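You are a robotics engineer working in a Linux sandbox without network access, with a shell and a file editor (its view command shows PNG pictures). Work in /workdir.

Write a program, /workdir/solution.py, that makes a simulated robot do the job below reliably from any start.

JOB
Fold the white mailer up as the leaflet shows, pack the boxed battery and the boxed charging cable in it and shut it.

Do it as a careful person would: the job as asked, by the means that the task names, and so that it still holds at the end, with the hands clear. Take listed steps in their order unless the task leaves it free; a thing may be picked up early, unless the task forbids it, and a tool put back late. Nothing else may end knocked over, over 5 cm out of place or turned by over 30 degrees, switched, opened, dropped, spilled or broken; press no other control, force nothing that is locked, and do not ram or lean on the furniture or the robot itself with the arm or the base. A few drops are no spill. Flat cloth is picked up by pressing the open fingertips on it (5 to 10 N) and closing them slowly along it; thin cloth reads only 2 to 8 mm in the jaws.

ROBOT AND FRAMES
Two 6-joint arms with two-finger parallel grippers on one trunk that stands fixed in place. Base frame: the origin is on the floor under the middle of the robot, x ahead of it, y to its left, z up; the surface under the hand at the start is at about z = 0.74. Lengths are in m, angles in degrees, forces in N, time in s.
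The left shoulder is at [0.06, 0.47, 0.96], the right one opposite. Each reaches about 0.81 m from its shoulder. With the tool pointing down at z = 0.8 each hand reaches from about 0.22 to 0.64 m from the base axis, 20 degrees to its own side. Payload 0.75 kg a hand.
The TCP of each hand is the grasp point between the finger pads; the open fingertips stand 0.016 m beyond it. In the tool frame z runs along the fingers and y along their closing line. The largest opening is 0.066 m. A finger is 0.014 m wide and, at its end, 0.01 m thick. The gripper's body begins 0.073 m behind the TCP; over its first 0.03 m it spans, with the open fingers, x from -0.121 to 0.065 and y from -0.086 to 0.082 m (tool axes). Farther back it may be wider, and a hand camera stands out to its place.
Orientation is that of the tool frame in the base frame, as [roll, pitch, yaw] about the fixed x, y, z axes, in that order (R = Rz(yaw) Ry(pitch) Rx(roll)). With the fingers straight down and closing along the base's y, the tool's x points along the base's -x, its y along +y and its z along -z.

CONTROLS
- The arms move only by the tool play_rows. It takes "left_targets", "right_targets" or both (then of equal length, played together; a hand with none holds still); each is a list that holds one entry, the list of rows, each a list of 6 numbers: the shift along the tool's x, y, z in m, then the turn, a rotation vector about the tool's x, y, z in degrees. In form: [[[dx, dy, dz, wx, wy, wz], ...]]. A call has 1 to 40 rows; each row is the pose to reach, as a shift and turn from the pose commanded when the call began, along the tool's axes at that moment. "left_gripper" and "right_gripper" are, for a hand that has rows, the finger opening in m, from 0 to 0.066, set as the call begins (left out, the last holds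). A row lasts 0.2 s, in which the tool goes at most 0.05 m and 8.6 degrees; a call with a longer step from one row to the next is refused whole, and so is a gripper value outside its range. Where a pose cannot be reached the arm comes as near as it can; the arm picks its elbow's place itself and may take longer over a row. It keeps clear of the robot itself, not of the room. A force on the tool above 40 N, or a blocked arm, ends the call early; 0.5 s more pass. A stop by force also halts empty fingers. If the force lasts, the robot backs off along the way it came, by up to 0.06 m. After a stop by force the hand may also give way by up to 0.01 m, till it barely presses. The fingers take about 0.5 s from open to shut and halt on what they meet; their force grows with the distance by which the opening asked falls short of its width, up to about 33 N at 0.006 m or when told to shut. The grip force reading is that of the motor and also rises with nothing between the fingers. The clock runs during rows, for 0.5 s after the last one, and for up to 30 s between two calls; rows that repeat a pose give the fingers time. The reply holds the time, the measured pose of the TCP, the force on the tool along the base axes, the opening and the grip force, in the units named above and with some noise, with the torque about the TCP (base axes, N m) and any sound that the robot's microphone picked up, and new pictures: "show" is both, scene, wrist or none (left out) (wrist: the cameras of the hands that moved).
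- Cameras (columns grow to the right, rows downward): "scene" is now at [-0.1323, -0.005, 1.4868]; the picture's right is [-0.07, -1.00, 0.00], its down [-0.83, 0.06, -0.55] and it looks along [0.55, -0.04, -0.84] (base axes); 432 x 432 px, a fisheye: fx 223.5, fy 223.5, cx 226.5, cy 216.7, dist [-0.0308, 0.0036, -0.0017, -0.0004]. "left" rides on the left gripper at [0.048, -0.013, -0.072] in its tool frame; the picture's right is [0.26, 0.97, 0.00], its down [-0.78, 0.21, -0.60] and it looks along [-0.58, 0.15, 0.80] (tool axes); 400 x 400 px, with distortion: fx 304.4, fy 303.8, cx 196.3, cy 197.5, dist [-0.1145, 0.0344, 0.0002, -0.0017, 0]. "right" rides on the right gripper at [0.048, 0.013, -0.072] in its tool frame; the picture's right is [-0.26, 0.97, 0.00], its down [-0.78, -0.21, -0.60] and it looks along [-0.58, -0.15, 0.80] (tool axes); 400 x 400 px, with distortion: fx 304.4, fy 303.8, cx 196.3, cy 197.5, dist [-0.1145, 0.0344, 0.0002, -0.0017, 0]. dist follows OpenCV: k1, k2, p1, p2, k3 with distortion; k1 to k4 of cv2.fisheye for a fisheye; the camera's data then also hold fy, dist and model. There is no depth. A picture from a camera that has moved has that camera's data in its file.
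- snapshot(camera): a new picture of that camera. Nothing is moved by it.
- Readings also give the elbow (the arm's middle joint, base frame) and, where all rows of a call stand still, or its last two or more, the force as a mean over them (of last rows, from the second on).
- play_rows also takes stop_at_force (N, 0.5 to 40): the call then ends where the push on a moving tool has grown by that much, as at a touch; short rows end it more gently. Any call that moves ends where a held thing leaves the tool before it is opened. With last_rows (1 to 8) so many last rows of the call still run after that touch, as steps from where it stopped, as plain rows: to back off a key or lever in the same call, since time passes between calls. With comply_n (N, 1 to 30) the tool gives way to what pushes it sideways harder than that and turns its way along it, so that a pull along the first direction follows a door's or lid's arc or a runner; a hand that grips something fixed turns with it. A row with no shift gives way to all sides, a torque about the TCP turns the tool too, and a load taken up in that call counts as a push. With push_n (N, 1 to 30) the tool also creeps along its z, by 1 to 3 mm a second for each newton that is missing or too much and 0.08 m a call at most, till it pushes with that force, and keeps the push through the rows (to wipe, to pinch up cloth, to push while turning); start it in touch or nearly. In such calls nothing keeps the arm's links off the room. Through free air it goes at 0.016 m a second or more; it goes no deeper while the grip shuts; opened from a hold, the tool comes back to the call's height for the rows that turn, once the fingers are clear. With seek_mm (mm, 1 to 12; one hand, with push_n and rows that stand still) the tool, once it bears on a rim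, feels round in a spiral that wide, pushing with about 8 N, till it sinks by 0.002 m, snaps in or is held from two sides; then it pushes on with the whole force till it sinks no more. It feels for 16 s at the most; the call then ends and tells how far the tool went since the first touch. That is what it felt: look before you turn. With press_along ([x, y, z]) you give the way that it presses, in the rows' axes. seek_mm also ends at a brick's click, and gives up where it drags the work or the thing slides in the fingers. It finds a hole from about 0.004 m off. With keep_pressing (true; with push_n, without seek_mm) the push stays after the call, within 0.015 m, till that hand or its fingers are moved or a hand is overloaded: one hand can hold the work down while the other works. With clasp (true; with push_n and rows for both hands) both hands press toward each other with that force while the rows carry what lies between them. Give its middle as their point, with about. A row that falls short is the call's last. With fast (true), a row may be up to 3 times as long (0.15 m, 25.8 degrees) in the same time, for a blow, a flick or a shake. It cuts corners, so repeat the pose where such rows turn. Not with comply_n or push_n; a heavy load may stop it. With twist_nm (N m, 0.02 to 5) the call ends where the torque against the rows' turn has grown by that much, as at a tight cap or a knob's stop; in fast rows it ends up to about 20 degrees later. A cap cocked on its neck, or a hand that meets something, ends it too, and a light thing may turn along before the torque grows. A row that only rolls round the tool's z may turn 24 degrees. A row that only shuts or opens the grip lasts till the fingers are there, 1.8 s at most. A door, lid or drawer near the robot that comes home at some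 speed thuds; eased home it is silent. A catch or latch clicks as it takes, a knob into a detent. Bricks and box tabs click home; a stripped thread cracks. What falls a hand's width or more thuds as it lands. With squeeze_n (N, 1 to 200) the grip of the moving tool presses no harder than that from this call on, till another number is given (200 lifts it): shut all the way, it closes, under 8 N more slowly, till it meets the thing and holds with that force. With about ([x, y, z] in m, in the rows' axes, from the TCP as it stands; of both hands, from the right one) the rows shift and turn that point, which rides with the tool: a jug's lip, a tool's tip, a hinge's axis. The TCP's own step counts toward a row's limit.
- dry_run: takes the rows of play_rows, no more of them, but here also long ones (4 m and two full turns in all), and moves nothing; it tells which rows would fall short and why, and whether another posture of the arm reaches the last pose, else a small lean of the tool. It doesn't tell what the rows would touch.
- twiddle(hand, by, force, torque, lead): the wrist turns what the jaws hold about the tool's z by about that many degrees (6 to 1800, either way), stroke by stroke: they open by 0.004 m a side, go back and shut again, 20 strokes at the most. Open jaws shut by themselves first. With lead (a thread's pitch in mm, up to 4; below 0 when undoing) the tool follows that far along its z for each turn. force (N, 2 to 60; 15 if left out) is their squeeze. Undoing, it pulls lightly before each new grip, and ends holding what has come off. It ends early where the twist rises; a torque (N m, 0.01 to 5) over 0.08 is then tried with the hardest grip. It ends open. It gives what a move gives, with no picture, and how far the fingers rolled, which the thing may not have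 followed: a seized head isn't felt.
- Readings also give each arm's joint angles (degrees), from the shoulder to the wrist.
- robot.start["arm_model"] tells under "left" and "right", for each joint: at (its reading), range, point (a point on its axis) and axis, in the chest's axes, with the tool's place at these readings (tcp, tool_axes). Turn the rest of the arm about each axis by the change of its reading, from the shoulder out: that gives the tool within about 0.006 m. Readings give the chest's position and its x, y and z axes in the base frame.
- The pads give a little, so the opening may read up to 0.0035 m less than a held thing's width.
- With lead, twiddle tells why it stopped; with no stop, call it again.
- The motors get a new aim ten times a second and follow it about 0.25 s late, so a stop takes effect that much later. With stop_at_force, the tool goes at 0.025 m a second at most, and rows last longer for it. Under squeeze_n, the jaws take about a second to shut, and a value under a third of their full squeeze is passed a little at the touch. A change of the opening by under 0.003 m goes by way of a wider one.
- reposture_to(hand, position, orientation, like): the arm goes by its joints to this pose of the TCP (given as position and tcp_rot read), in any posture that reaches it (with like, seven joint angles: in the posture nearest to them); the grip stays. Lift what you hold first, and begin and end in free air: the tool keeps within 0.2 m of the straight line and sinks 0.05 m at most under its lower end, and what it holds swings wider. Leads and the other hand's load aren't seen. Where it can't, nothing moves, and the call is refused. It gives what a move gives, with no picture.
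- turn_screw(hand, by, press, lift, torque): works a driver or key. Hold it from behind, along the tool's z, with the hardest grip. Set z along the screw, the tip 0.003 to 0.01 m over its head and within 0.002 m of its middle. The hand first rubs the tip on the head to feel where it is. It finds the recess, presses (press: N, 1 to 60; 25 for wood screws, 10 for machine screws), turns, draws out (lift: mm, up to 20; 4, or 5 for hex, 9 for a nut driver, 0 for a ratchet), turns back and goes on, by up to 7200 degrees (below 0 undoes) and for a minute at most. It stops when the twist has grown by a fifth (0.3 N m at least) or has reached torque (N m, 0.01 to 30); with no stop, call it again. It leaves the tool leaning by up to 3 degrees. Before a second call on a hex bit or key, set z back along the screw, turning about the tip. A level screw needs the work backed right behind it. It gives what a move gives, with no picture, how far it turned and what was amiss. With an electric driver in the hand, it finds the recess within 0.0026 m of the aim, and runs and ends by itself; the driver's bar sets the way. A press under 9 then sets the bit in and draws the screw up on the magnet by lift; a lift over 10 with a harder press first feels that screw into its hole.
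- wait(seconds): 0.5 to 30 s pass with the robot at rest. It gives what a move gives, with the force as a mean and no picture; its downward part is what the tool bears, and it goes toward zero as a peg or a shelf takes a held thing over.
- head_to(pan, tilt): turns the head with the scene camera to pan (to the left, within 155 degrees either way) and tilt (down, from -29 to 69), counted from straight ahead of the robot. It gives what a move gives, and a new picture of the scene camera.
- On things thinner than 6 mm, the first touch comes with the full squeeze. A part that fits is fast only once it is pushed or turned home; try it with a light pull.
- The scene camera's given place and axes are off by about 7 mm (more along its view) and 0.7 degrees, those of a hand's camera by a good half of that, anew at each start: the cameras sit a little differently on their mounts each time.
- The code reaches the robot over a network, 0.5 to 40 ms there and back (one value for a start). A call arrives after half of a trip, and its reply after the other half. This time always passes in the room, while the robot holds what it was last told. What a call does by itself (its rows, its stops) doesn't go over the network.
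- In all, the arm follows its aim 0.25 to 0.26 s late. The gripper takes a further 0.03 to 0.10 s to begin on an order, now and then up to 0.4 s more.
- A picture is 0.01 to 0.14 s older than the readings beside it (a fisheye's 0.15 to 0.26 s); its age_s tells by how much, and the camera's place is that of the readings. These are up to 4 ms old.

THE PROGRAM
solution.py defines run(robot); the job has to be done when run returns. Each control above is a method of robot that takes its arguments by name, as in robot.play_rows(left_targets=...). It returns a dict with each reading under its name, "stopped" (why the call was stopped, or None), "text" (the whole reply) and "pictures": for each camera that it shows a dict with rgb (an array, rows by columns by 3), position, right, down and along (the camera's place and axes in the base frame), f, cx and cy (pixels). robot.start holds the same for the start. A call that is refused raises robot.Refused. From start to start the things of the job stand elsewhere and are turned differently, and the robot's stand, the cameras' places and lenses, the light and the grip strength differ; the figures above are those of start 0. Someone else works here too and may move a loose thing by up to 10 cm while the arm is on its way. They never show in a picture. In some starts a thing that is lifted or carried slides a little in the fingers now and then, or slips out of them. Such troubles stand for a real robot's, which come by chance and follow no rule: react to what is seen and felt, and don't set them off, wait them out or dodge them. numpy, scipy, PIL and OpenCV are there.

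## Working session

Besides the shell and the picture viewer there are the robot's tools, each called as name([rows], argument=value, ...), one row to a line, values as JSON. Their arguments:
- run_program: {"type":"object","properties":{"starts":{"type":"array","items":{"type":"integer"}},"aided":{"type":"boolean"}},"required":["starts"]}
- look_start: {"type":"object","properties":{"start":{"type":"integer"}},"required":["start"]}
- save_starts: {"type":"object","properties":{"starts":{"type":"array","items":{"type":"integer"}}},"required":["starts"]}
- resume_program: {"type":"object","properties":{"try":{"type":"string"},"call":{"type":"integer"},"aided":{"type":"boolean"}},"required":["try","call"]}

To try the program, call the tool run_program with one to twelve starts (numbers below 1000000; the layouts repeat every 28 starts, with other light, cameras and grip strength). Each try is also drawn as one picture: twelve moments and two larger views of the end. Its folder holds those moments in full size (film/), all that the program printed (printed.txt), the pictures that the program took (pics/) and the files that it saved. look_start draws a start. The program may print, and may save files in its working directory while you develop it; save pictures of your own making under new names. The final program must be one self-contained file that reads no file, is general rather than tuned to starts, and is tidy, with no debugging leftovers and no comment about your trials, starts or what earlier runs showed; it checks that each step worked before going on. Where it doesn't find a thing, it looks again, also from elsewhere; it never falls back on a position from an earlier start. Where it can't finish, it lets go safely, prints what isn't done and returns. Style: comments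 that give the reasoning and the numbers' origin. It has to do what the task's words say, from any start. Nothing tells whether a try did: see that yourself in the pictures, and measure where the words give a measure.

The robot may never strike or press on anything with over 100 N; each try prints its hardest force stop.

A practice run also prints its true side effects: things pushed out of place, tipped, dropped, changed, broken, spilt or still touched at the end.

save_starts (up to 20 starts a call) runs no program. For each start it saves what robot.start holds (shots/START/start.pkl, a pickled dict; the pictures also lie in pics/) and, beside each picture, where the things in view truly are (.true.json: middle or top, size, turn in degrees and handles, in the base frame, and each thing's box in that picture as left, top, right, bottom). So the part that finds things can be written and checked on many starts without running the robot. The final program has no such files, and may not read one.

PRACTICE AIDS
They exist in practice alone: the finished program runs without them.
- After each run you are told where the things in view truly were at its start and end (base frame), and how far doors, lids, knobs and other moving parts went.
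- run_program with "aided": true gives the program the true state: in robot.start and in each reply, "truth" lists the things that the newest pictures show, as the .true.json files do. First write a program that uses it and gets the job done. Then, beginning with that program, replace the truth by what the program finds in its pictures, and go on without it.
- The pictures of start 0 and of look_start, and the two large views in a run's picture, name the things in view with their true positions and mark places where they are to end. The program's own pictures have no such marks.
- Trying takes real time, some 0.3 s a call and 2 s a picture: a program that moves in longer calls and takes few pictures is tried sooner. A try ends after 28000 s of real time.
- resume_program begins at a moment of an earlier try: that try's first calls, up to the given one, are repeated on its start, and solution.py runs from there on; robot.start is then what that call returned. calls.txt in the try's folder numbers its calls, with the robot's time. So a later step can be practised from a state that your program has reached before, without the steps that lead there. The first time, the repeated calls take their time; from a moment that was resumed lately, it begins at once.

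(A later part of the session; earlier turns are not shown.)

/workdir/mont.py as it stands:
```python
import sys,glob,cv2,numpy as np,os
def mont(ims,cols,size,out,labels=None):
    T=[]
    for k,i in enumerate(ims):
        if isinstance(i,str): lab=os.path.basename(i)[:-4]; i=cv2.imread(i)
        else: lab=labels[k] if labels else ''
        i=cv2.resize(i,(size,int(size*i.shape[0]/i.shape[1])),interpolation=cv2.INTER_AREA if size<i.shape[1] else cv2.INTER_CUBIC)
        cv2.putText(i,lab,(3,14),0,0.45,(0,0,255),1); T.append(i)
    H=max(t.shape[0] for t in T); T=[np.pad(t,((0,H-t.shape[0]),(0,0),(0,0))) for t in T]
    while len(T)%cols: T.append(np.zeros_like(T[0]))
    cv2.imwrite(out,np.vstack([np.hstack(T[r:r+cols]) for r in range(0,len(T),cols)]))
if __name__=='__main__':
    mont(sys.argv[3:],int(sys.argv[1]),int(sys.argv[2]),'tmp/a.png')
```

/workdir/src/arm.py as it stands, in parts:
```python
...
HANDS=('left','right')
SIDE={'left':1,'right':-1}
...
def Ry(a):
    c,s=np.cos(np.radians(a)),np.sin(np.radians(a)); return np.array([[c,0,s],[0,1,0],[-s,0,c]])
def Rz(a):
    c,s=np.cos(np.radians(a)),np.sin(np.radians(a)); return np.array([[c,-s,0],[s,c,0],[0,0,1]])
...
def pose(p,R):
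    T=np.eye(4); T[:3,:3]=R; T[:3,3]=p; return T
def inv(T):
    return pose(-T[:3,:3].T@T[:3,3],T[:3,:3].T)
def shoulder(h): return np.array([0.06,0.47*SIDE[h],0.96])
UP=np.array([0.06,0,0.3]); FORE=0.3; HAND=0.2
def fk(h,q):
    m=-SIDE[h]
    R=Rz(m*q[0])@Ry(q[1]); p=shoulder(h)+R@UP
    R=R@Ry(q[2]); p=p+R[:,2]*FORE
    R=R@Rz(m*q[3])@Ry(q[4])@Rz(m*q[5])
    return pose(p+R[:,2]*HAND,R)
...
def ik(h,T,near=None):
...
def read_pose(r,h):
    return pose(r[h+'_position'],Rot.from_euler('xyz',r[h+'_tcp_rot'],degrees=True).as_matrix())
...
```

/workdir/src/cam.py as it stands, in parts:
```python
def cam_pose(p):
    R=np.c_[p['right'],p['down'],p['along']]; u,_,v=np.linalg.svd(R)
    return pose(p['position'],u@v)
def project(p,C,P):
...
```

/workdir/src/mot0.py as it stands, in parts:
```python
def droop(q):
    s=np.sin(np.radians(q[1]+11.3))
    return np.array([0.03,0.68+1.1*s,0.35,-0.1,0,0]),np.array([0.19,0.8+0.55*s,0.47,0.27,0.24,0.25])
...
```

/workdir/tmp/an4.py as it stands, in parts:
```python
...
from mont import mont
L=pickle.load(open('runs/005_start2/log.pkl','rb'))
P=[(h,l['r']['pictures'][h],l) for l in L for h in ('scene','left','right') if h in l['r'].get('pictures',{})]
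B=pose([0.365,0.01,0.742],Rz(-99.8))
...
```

View /workdir/tmp/a.png

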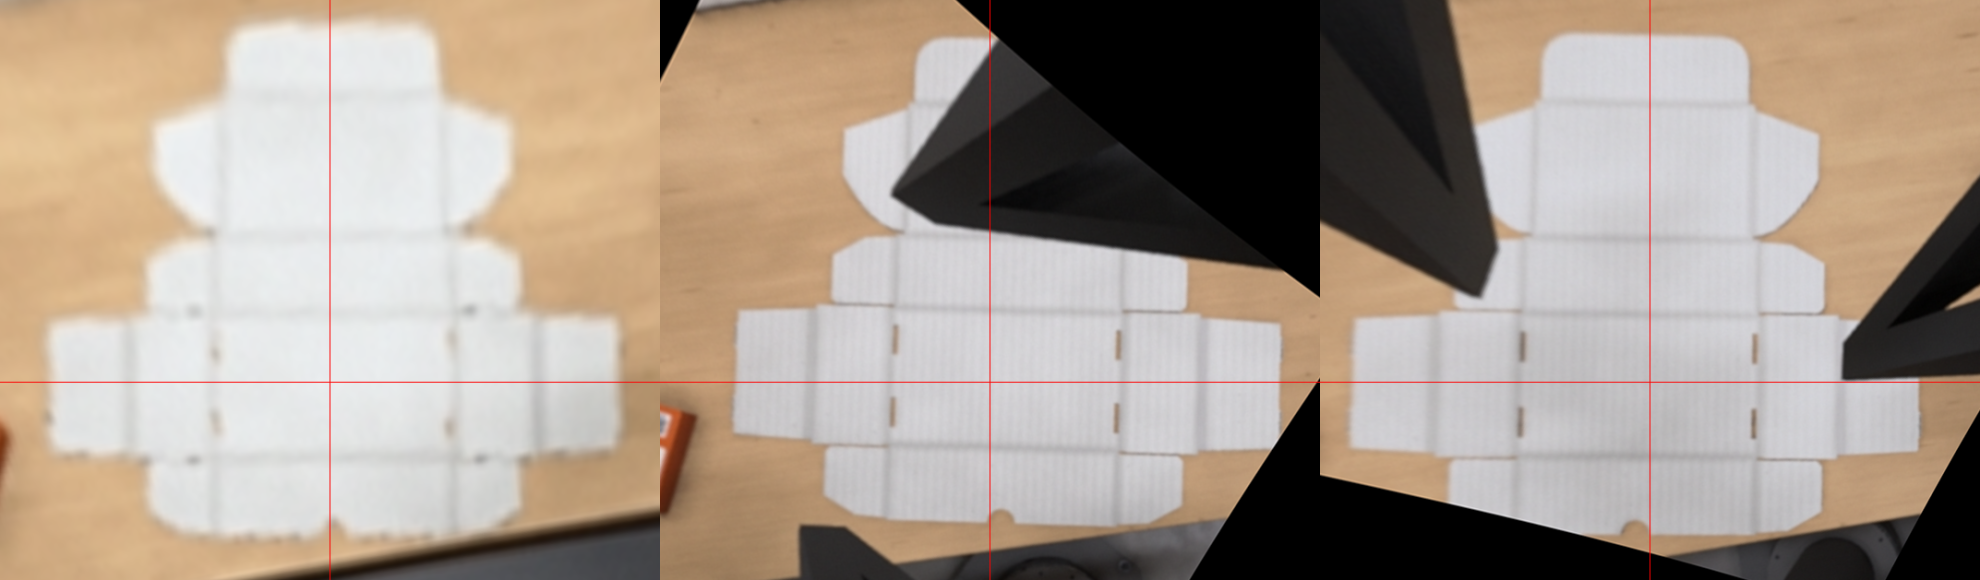

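```bash
cd /workdir; cat > src/blank0.py <<'EOF'
HALF=np.array([(12,-111),(88,-111),(115,-110),(137,-96),(137,-58),None or (135,-55),(137,-53),(148.8,-53),(149,-50.5),(210.5,-50),(210.5,50),(149,50.5),(148.8,53),(137,53),(135,55),(137,58),(137,96),(115,110),(88,111),(84,113),(100,120),(117,138),(130,165),(130,195),(82,213),(80,216),(80,250),(74,263),(60,269),(0,269)],float)
def outline_pts(H,step=5):
    P=[];N=[]
    for m in (1,-1):
        for a,b in zip(H,H[1:]):
            L=np.linalg.norm(b-a)
            if L<12: continue
            d=(b-a)/L
            for t in np.arange(3,L-2,step):
                P.append((a+d*t)*[m,1]); N.append(np.array([d[1],-d[0]])*[m,1])
    return np.c_[P,np.zeros(len(P))]/1000,np.c_[N,np.zeros(len(P))]
def sample(img,uv):
    uv=np.asarray(uv,np.float32); sh=uv.shape[:-1]
    m=uv.reshape(-1,sh[-1],2) if len(sh)>1 else uv[None]
    out=cv2.remap(img,m[...,0],m[...,1],cv2.INTER_LINEAR,borderMode=cv2.BORDER_CONSTANT,borderValue=0)
    return out.reshape(sh+img.shape[2:])
def twist(x): return pose(x[:3],Rot.from_rotvec(x[3:6]).as_matrix())
def find_edges(p,C,P,N,reach):
    rgb=p['rgb'].astype(np.float32); blue=cv2.GaussianBlur(rgb[...,2],(0,0),0.8)
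    uv=project(p,C,P); tn=project(p,C,P+np.cross([0,0,1],N)*0.002)-uv; n=project(p,C,P+N*0.002)-uv
    nn=np.c_[tn[:,1],-tn[:,0]]; nn/=np.linalg.norm(nn,axis=1)[:,None]+1e-9; nn*=np.sign((nn*n).sum(1))[:,None]
    s=np.arange(-reach-1,reach+1.1,0.5)
    v=sample(blue,uv[:,None]+nn[:,None]*s[None,:,None])
    g=v[:,:-4]-v[:,4:]; s=s[2:-2]
    k=np.clip(g.argmax(1),1,len(s)-2); i=np.arange(len(k))
    a,b,c=g[i,k-1],g[i,k],g[i,k+1]; off=s[k]+0.25*np.clip((a-c)/np.minimum(a-2*b+c,-1e-6),-2,2)
    e=uv+nn*off[:,None]
    ci,co=sample(rgb,e-nn*3)+1,sample(rgb,e+nn*3)+1
    ok=(b>8)&(co[:,0]>0.55*ci[:,0])&(co[:,2]/co[:,0]<0.85*ci[:,2]/ci[:,0])&(ci[:,2]/ci[:,0]>0.72)&(e>4).all(1)&(e<len(rgb)-5).all(1)&(((P-C[:3,3])@C[:3,2])>0.03)
    return ok,e,nn
def fit_cam(p,C0,P,N):
    x=np.zeros(6); C=C0
    for reach in (30,20,10,5,3):
        ok,e,nn=find_edges(p,C,P,N,reach)
        f=lambda x:np.r_[((project(p,C0@twist(x),P[ok])-e[ok])*nn[ok]).sum(1),x[:3]/0.01*reach/10,x[3:]/0.05*reach/10]
        x=least_squares(f,x,loss='soft_l1' if reach>10 else 'cauchy',f_scale=reach/6,x_scale=0.01).x; C=C0@twist(x)
    return C,ok,e,nn,np.median(abs(f(x)))
EOF
cat > tmp/an5.py <<'EOF'
import sys; sys.path.insert(0,".")
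for f in ('arm','cam','blank0'): exec(open(f'src/{f}.py').read())
np.set_printoptions(precision=1,suppress=True,linewidth=200)
L=pickle.load(open('runs/005_start2/log.pkl','rb'))
PP=[(h,l['r']['pictures'][h],l) for l in L for h in ('left','right') if h in l['r'].get('pictures',{})][:32]
B=pose([0.365,0.01,0.742],Rz(-99.8))
P,N=outline_pts(HALF)
x,y=np.meshgrid(np.arange(-230,230,0.25)/1000,np.arange(285,-125,-0.25)/1000)
acc=0;W=0
for h,p,l in PP:
    C0=inv(B)@cam_pose(p); C,ok,e,nn,res=fit_cam(p,C0,P,N)
    D=inv(C0)@C
    print(h,ok.sum(),round(res,2),(C[:3,3]-C0[:3,3])*1000,Rot.from_matrix(C[:3,:3]@C0[:3,:3].T).as_rotvec(degrees=True))
    G=np.stack([x,y,0*x],-1); uv=project(p,C,G)
    im=sample(p['rgb'].astype(np.float32),uv)
    good=cv2.erode((p['rgb'].max(2)>95).astype(np.float32),np.ones((9,9)),borderValue=0)
    w=sample(good,uv)/np.linalg.norm(G-C[:3,3],axis=-1)**4*(C[2,3]/np.linalg.norm(G-C[:3,3],axis=-1))**4
    white=np.percentile(p['rgb'].reshape(-1,3),85,axis=0)
    if res<0.6: acc=acc+im/white*w[...,None]; W=W+w
W=W+W[:,::-1]; acc=acc+acc[:,::-1]
im=np.clip(acc/(W[...,None]+1e-9)*215,0,255).astype(np.uint8)[...,::-1].copy()
pickle.dump(im,open('tmp/mean.pkl','wb'))
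for a in HALF: cv2.circle(im,(int((a[0]+230)*4),int((285-a[1])*4)),3,(0,0,255),-1)
for g in range(0,230,20): cv2.putText(im,str(g),(int((g+230)*4),1630),0,0.5,(255,0,0)); cv2.line(im,(int((g+230)*4),1600),(int((g+230)*4),1640),(255,0,0))
cv2.imwrite('tmp/a.png',im[:,880:])
EOF
python3 tmp/an5.py
```

```text
left 157 0.35 [3.9 2.2 2.8] [ 1.4  1.9 -2.2]
left 171 0.32 [ 6.2 -1.1  7.6] [ 2.1  1.8 -2. ]
left 131 0.27 [15.5 -6.5  7.5] [ 1.6  1.4 -3.4]
left 110 0.39 [ 5.5 -2.1 10.9] [ 1.1  1.  -3.6]
left 159 0.42 [6.1 0.8 3.2] [ 1.2  1.8 -1.5]
left 101 0.26 [-2.1 -1.6 -5.6] [ 2.5  0.8 -3.3]
left 145 0.39 [ 9.3 -4.8 -1.5] [ 2.1  2.1 -1.7]
left 124 0.33 [ 8.4 -1.2  3.2] [ 1.4  1.2 -1.6]
left 104 0.29 [ 6.3 -8.4 -3.4] [ 2.9  1.4 -2.6]
left 124 0.43 [10.7 -6.5 -0.8] [ 1.9  2.7 -2. ]
left 163 0.43 [10.7 -9.4  1.3] [ 2.6  2.6 -2.6]
left 157 0.35 [ 4.2 -6.7  1. ] [ 2.5  0.9 -2.1]
left 113 0.29 [11.9 -6.1  1.7] [ 2.5  2.4 -2. ]
left 145 0.63 [ 8.9  0.7 -3. ] [ 1.3  2.  -1.3]
left 203 0.37 [ 5.6 -9.2  2.9] [ 2.7  1.3 -2.3]
left 127 0.36 [10.4 -0.5  4. ] [ 1.4  2.  -2.1]
right 144 0.35 [-9.8 -3.   4.8] [ 1.5 -0.4  0.7]
right 133 0.3 [-2.4 -4.6  5.6] [1.9 0.8 0. ]
right 212 0.4 [ -3.7 -12.1   4. ] [1.4 0.8 1.7]
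right 120 0.44 [-5.  -7.1  8. ] [0.6 0.6 2. ]
right 81 0.27 [-8.7 -2.6  7.9] [ 2.  -0.1  1.1]
right 183 0.35 [ -5.1 -10.3   4.4] [1.8 0.9 1.4]
right 177 0.36 [-5.9  1.4  4.5] [ 2.3 -0.7  0.8]
right 104 0.24 [-7.6 -3.2  6.6] [ 3.  -0.4  0.9]
right 86 0.31 [-1.9  5.5  2.1] [1.  0.9 1.5]
right 166 0.39 [-2.1  0.7  1.5] [2.1 0.3 1.3]
right 162 0.45 [ 0.8 -3.  -1.3] [ 1.3 -1.5  0.7]
right 214 0.3 [-1.  -3.7  0.5] [ 1.4 -1.2  0.5]
right 96 0.3 [-6.  -1.5 -1.5] [ 0.6 -1.2  0.4]
right 92 0.46 [-4.3 -3.8  2.3] [ 1.1 -0.1  0.4]
right 95 0.25 [-5.3 -3.5  6.5] [0.5 0.1 1.1]
right 212 0.45 [-7.1 -9.2  6.1] [ 1.5 -0.1  1.3]
```

View /workdir/tmp/a.png

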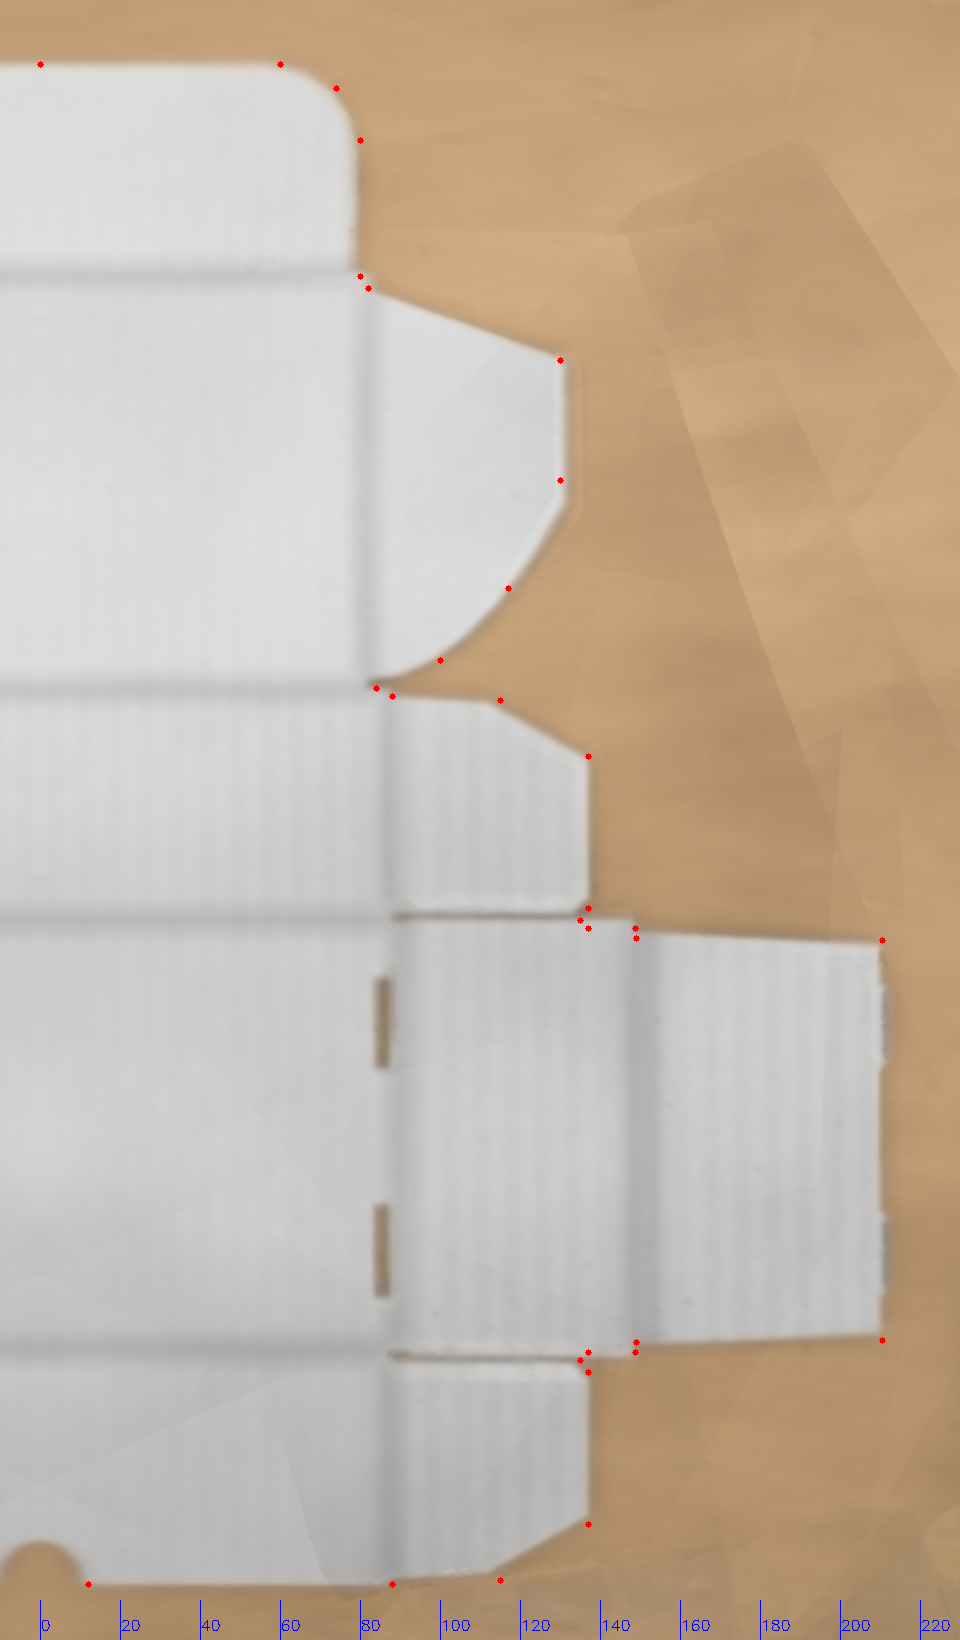

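```bash
cd /workdir; python3 - <<'EOF'
import re
s=open('src/blank0.py').read().split('\n')
s[0]="HALF=np.array([(11,-111.6),(88.4,-111.6),(88.4,-110.3),(112.5,-108.8),(137,-94.8),(137,-58.5),(137,-54.8),(148.8,-54.8),(149,-51.8),(210,-48.8),(210,-38),(211.5,-38),(211.5,-19),(210,-19),(210,19),(211.5,19),(211.5,38),(210,38),(210,48.8),(149,51.8),(148.8,54.8),(137,54.8),(137,58.5),(137,94.8),(112.5,108.8),(97,109.8),(100,119.5),(108,126),(117,136.5),(131.3,158),(131.3,195),(82.3,212.5),(79.3,216),(79.3,248),(73.5,262.7),(70,265),(60,268.5),(0,268.5)],float)"
s='\n'.join(s).replace("if L<12: continue","if L<12 or a[1]==248: continue")
open('src/blank0.py','w').write(s)
EOF
cat > tmp/an6.py <<'EOF'
import sys; sys.path.insert(0,".")
for f in ('arm','cam','blank0','mot0'): exec(open(f'src/{f}.py').read())
np.set_printoptions(precision=2,suppress=True,linewidth=200)
L=pickle.load(open('runs/005_start2/log.pkl','rb'))
PP=[(h,l['r']['pictures'][h],l) for l in L for h in ('left','right') if h in l['r'].get('pictures',{})][:32]
B=pose([0.365,0.01,0.7415],Rz(-99.8))
P,N=outline_pts(HALF)
D=[]
for h,p,l in PP:
    C0=inv(B)@cam_pose(p); C,ok,e,nn,res=fit_cam(p,C0,P,N)
    T=read_pose(l['r'],h); q=ik(h,T,l['q'][h])
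    D.append(dict(h=h,p=p,C=C,P=P[ok],e=e[ok],nn=nn[ok],q=q,lag=l['lag'][h],res=res,M=inv(T)@cam_pose(p),err=q-l['q'][h]))
print('track',np.mean([d['err'] for d in D],0),np.std([d['err'] for d in D],0))
print('M spread',np.std([d['M'][:3,3] for d in D[:16]],0)*1000,np.std([d['M'][:3,3] for d in D[16:]],0)*1000, np.mean([d['M'][:3,3] for d in D[:16]],0)*1000, np.mean([d['M'][:3,3] for d in D[16:]],0)*1000)
print([round(d['res'],2) for d in D])
def grav(h,q):
    # gravity lever on each joint
    m=-SIDE[h]; out=[]; T=fk(h,q)
    R1=Rz(m*q[0]); R2=R1@Ry(q[1]); el=shoulder(h)+R2@UP; R3=R2@Ry(q[2]); w=el+R3[:,2]*FORE; R4=R3@Rz(m*q[3])
    ms=[(0.8,(shoulder(h)+el)/2+R2[:,2]*0.05,1),(0.73,(el+w)/2+R3[:,2]*0.02,2),(0.95,w+T[:3,2]*0.09-T[:3,0]*0.015,5)]
    ax=[(np.array([0,0,m]),shoulder(h)),(R1[:,1],shoulder(h)),(R1[:,1],el),(m*R3[:,2],w),(R4[:,1],w),(m*T[:3,2],w)]
    return np.array([sum(a@np.cross(c-o,[0,0,-9.81*mm]) for mm,c,k in ms if k>=j) for j,(a,o) in enumerate(ax)])
for h in HANDS:
  DD=[d for d in D if d['h']==h]
  for d in DD: d['g']=grav(h,d['q'])
  for name,use in (('off',(0,)),('off+cam',(0,1)),('+flex',(0,1,2)),('+back',(0,1,3)),('all',(0,1,2,3))):
    def cam(x,d):
        x=x.reshape(4,6)
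        return inv(B)@fk(h,d['q']+x[0]+(2 in use)*x[2]*d['g']+(3 in use)*x[3]*d['lag'])@d['M']@twist((1 in use)*x[1]*[.001,.001,.001,.01745,.01745,.01745])
    def f(x):
        return np.concatenate([((project(d['p'],cam(x,d),d['P'])-d['e'])*d['nn']).sum(1) for d in DD]+[x*np.repeat([1,1,1,1],6)*np.r_[np.ones(6),1,1,1,8,8,8,np.ones(12)]])
    s=least_squares(f,np.zeros(24),loss='soft_l1')
    er=np.array([ (cam(s.x,d)@inv(d['M']))[:3,3]-(d['C']@inv(d['M']))[:3,3] for d in DD])*1000
    print(h,name,np.median(abs(s.fun)).round(2),s.fun.std().round(2),s.x.reshape(4,6)[list(use)].tolist().__repr__() if 0 else [s.x.reshape(4,6)[u] for u in use],er.std(0))
pickle.dump(D,open('tmp/D.pkl','wb'))
EOF
python3 tmp/an6.py
```

```text
track [-0.03  0.05  0.03  0.11  0.04  0.  ] [0.06 0.22 0.4  0.23 0.25 0.2 ]
M spread [0.3  0.26 0.18] [0.62 0.65 0.33] [ 48.6  -12.86 -73.34] [ 47.8   12.75 -71.84]
[np.float64(0.21), np.float64(0.13), np.float64(0.19), np.float64(0.14), np.float64(0.16), np.float64(0.21), np.float64(0.19), np.float64(0.16), np.float64(0.19), np.float64(0.21), np.float64(0.25), np.float64(0.18), np.float64(0.15), np.float64(0.21), np.float64(0.28), np.float64(0.18), np.float64(0.19), np.float64(0.14), np.float64(0.29), np.float64(0.2), np.float64(0.15), np.float64(0.19), np.float64(0.13), np.float64(0.1), np.float64(0.09), np.float64(0.29), np.float64(0.24), np.float64(0.27), np.float64(0.09), np.float64(0.12), np.float64(0.13), np.float64(0.26)]
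left off 0.73 1.34 [array([ 1.21, -0.31,  0.27, -2.44, -0.73, -0.88])] [2.86 1.55 1.87]
left off+cam 0.37 0.69 [array([ 1.26,  0.6 , -0.54, -2.45, -0.48, -0.72]), array([-0.3 ,  0.7 , -5.97, -0.12, -0.06, -0.02])] [2.03 1.18 1.55]
left +flex 0.35 0.66 [array([ 1.26,  0.11, -0.4 , -2.43, -0.54, -0.73]), array([-0.42, -0.03, -4.65, -0.13, -0.03, -0.  ]), array([-0.  ,  0.02,  0.02,  0.35,  0.08, -0.96])] [2.09 1.13 1.58]
left +back 0.33 0.65 [array([ 1.25,  0.58, -0.53, -2.44, -0.49, -0.76]), array([-0.41,  0.58, -5.84, -0.12, -0.05, -0.01]), array([-0.  ,  0.01,  0.03, -0.04,  0.04,  0.05])] [2.09 1.13 1.55]
left all 0.34 0.63 [array([ 1.25,  0.16, -0.23, -2.43, -0.54, -0.77]), array([-0.51,  0.17, -4.92, -0.1 , -0.04, -0.  ]), array([-0.  ,  0.02, -0.03,  0.2 ,  0.25, -0.55]), array([-0.  ,  0.  ,  0.02, -0.03,  0.05,  0.06])] [2.1  1.11 1.58]
right off 0.81 1.54 [array([ 1.01, -0.34,  0.38, -1.71, -1.14,  1.01])] [2.28 1.75 1.43]
right off+cam 0.42 0.61 [array([ 0.75,  0.04,  0.  , -1.4 , -0.92,  0.22]), array([-1.86,  1.48, -2.83,  0.21, -0.28, -0.08])] [2.13 0.96 1.08]
right +flex 0.37 0.59 [array([ 0.75, -0.2 ,  0.24, -1.4 , -0.92,  0.2 ]), array([-1.7 ,  1.34, -2.65,  0.2 , -0.32, -0.09]), array([ 0.  ,  0.02, -0.05, -0.01,  0.11,  1.  ])] [2.13 0.98 1.  ]
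right +back 0.4 0.6 [array([ 0.76,  0.09, -0.03, -1.4 , -0.92,  0.24]), array([-1.71,  1.63, -3.2 ,  0.22, -0.31, -0.09]), array([-0.02,  0.01,  0.01,  0.  ,  0.02, -0.03])] [2.08 0.99 1.04]
right all 0.35 0.58 [array([ 0.77, -0.22,  0.22, -1.42, -0.93,  0.24]), array([-1.64,  1.38, -2.76,  0.21, -0.32, -0.1 ]), array([ 0.  ,  0.03, -0.05,  0.03,  0.23,  1.27]), array([-0.02, -0.  ,  0.01,  0.01,  0.03, -0.03])] [2.1  1.01 1.  ]
```

```bash
cd /workdir; cat > tmp/an7.py <<'EOF'
import sys; sys.path.insert(0,".")
for f in ('arm','cam','blank0','mot0'): exec(open(f'src/{f}.py').read())
from mont import mont
L=pickle.load(open('runs/005_start2/log.pkl','rb'))
LL=[l for l in L if 'left' in l['r'].get('pictures',{})][16:]
off={'left':np.array([1.26,0.6,-0.54,-2.45,-0.48,-0.72]),'right':np.array([0.75,0.04,0,-1.4,-0.92,0.22])}
out=[]
for k,ax,lvl in ((2,1,0),(4,1,0),(5,0,-0.016)):
    l=LL[k]; p=l['r']['pictures']['left']
    T=read_pose(l['r'],'left'); C=fk('left',ik('left',T,l['q']['left'])+off['left'])@inv(T)@cam_pose(p)@twist(np.array([-0.3,0.7,-5.97,-0.12,-0.06,-0.02])*[.001,.001,.001,.01745,.01745,.01745])
    TR=fk('right',ik('right',read_pose(l['r'],'right'),l['q']['right'])+off['right'])
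    C=inv(TR)@C; print(C[:3,3],l['r']['right_gripper_width'])
    a,z=np.meshgrid(np.arange(-130,110,0.3)/1000,np.arange(-180,30,0.3)/1000)
    G=np.stack([0*a,a,z],-1) if ax==1 else np.stack([a,0*a+np.sign(C[1,3])*0.018,z],-1)
    im=sample(p['rgb'],project(p,C,G))[...,::-1]
    im=(255*(im/255.)**0.55).astype(np.uint8).copy()
    for g in range(-120,110,20):
        cv2.line(im,(int((g+130)/0.3),0),(int((g+130)/0.3),999),(0,0,255) if g==0 else (255,200,0),1); cv2.putText(im,str(g),(int((g+130)/0.3),690),0,0.45,(255,0,0))
    for g in range(-180,30,20):
        cv2.line(im,(0,int((g+180)/0.3)),(999,int((g+180)/0.3)),(0,0,255) if g==0 else (255,200,0),1); cv2.putText(im,str(g),(0,int((g+180)/0.3)),0,0.45,(255,0,0))
    out.append(im)
mont(out,3,660,'tmp/a.png')
EOF
python3 tmp/an7.py
```

```text
[-0.28379231  0.0153866  -0.01222202] 0.0
[ 0.2826358  -0.01596555 -0.01361864] 0.03
[-0.01403133 -0.282538   -0.01323306] 0.03
```

View /workdir/tmp/a.png

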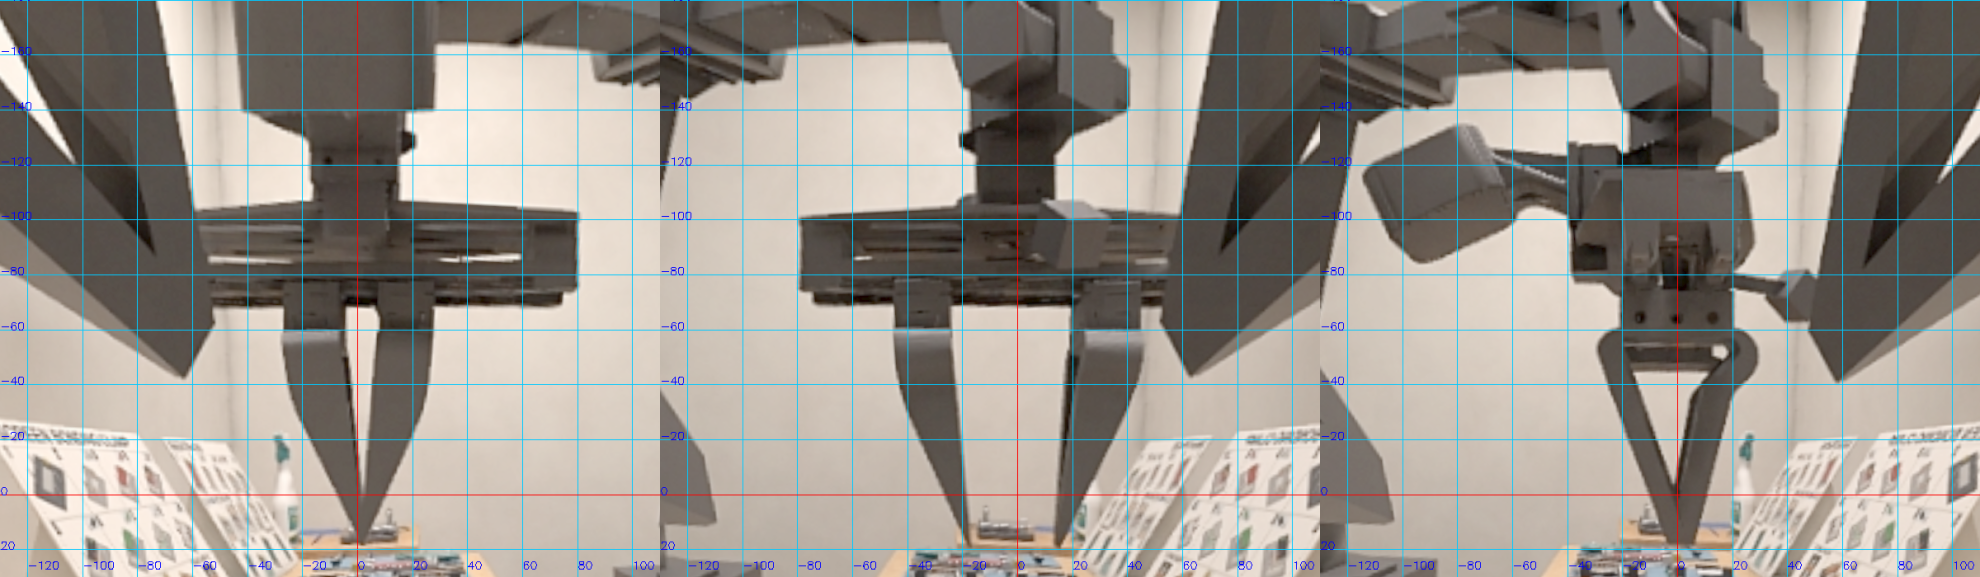

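```bash
cd /workdir; cat > tmp/an8.py <<'EOF'
for f in ('arm','mot0'): exec(open(f'src/{f}.py').read())
np.set_printoptions(precision=3,suppress=True,linewidth=200)
def jac(h,q):
    T=fk(h,q); J=[]
    for j in range(6):
        d=np.zeros(6); d[j]=0.01; U=fk(h,q+d)
        J.append(np.r_[U[:3,3]-T[:3,3],Rot.from_matrix(U[:3,:3]@T[:3,:3].T).as_rotvec()]/np.radians(0.01))
    return np.array(J).T
X=[];Y=[];Q=[]
for run in ('004_start0','004_start2'):
  L=pickle.load(open(f'runs/{run}/log.pkl','rb'))
  for h in HANDS:
    for l in L:
        qc=ik(h,l['cmd'][h]); qr=ik(h,read_pose(l['r'],h))
        X.append(qr-qc); Y.append(jac(h,qr).T@np.r_[l['r'][h+'_wrist_force'],l['r'][h+'_torque']]); Q.append(droop(qr)[0])
X=np.array(X);Y=np.array(Y);Q=np.array(Q)
for j in range(6):
    A=np.c_[np.radians(X[:,j]-Q[:,j]),np.ones(len(X))]
    x=np.linalg.lstsq(A,Y[:,j],rcond=None)[0]; print(j,x,(Y[:,j]-A@x).std(),Y[:,j].std())
EOF
python3 tmp/an8.py
```

```text
0 [58.683  0.02 ] 0.7299278280201931 0.7589605475132496
1 [42.97   0.526] 1.361838481496605 1.5178842409543334
2 [367.359   0.367] 1.7709802852875947 3.4484660024672555
3 [ 9.489 -0.017] 0.38315651878580304 0.38610725634009163
4 [-88.545   0.072] 1.864454194059541 1.9200037421966836
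5 [ 0.76  -0.001] 0.05278745137152169 0.05295714512313927
```

```bash
cd /workdir; cat >> tmp/an8.py <<'EOF'
print()
for mode in ('tcp','wrist'):
  X=[];Y=[];Q=[]
  for run in ('004_start0','004_start2'):
    L=pickle.load(open(f'runs/{run}/log.pkl','rb'))
    for h in HANDS:
      for l in L:
        qc=ik(h,l['cmd'][h]); qr=ik(h,read_pose(l['r'],h)); J=jac(h,qr)
        Jp=J[:3]-(np.cross(J[3:].T,fk(h,qr)[:3,2]*0.2).T if mode=='wrist' else 0)
        X.append(qr-qc); Y.append(np.r_[(Jp.T@l['r'][h+'_wrist_force'])[:3],(J[3:].T@l['r'][h+'_torque'])[3:]]); Q.append(droop(qr)[0])
  X=np.array(X);Y=np.array(Y);Q=np.array(Q)
  for j in range(6):
    A=np.c_[np.radians(X[:,j]-Q[:,j]),np.ones(len(X))]
    x=np.linalg.lstsq(A,Y[:,j],rcond=None)[0]; print(mode,j,x,(Y[:,j]-A@x).std().round(2),Y[:,j].std().round(2),X[:,j].std().round(2))
EOF
python3 tmp/an8.py | tail -12
```

```text
tcp 0 [60.161  0.026] 0.78 0.81 0.2
tcp 1 [33.931  0.53 ] 1.39 1.49 0.82
tcp 2 [367.199   0.387] 1.9 3.52 0.46
tcp 3 [14.266 -0.012] 0.08 0.11 0.29
tcp 4 [46.527 -0.011] 0.22 0.33 0.3
tcp 5 [ 0.76  -0.001] 0.05 0.05 0.32
wrist 0 [59.238  0.009] 0.29 0.36 0.2
wrist 1 [122.307   0.598] 0.5 1.97 0.82
wrist 2 [198.494   0.292] 0.83 1.8 0.46
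wrist 3 [14.266 -0.012] 0.08 0.11 0.29
wrist 4 [46.527 -0.011] 0.22 0.33 0.3
wrist 5 [ 0.76  -0.001] 0.05 0.05 0.32
```

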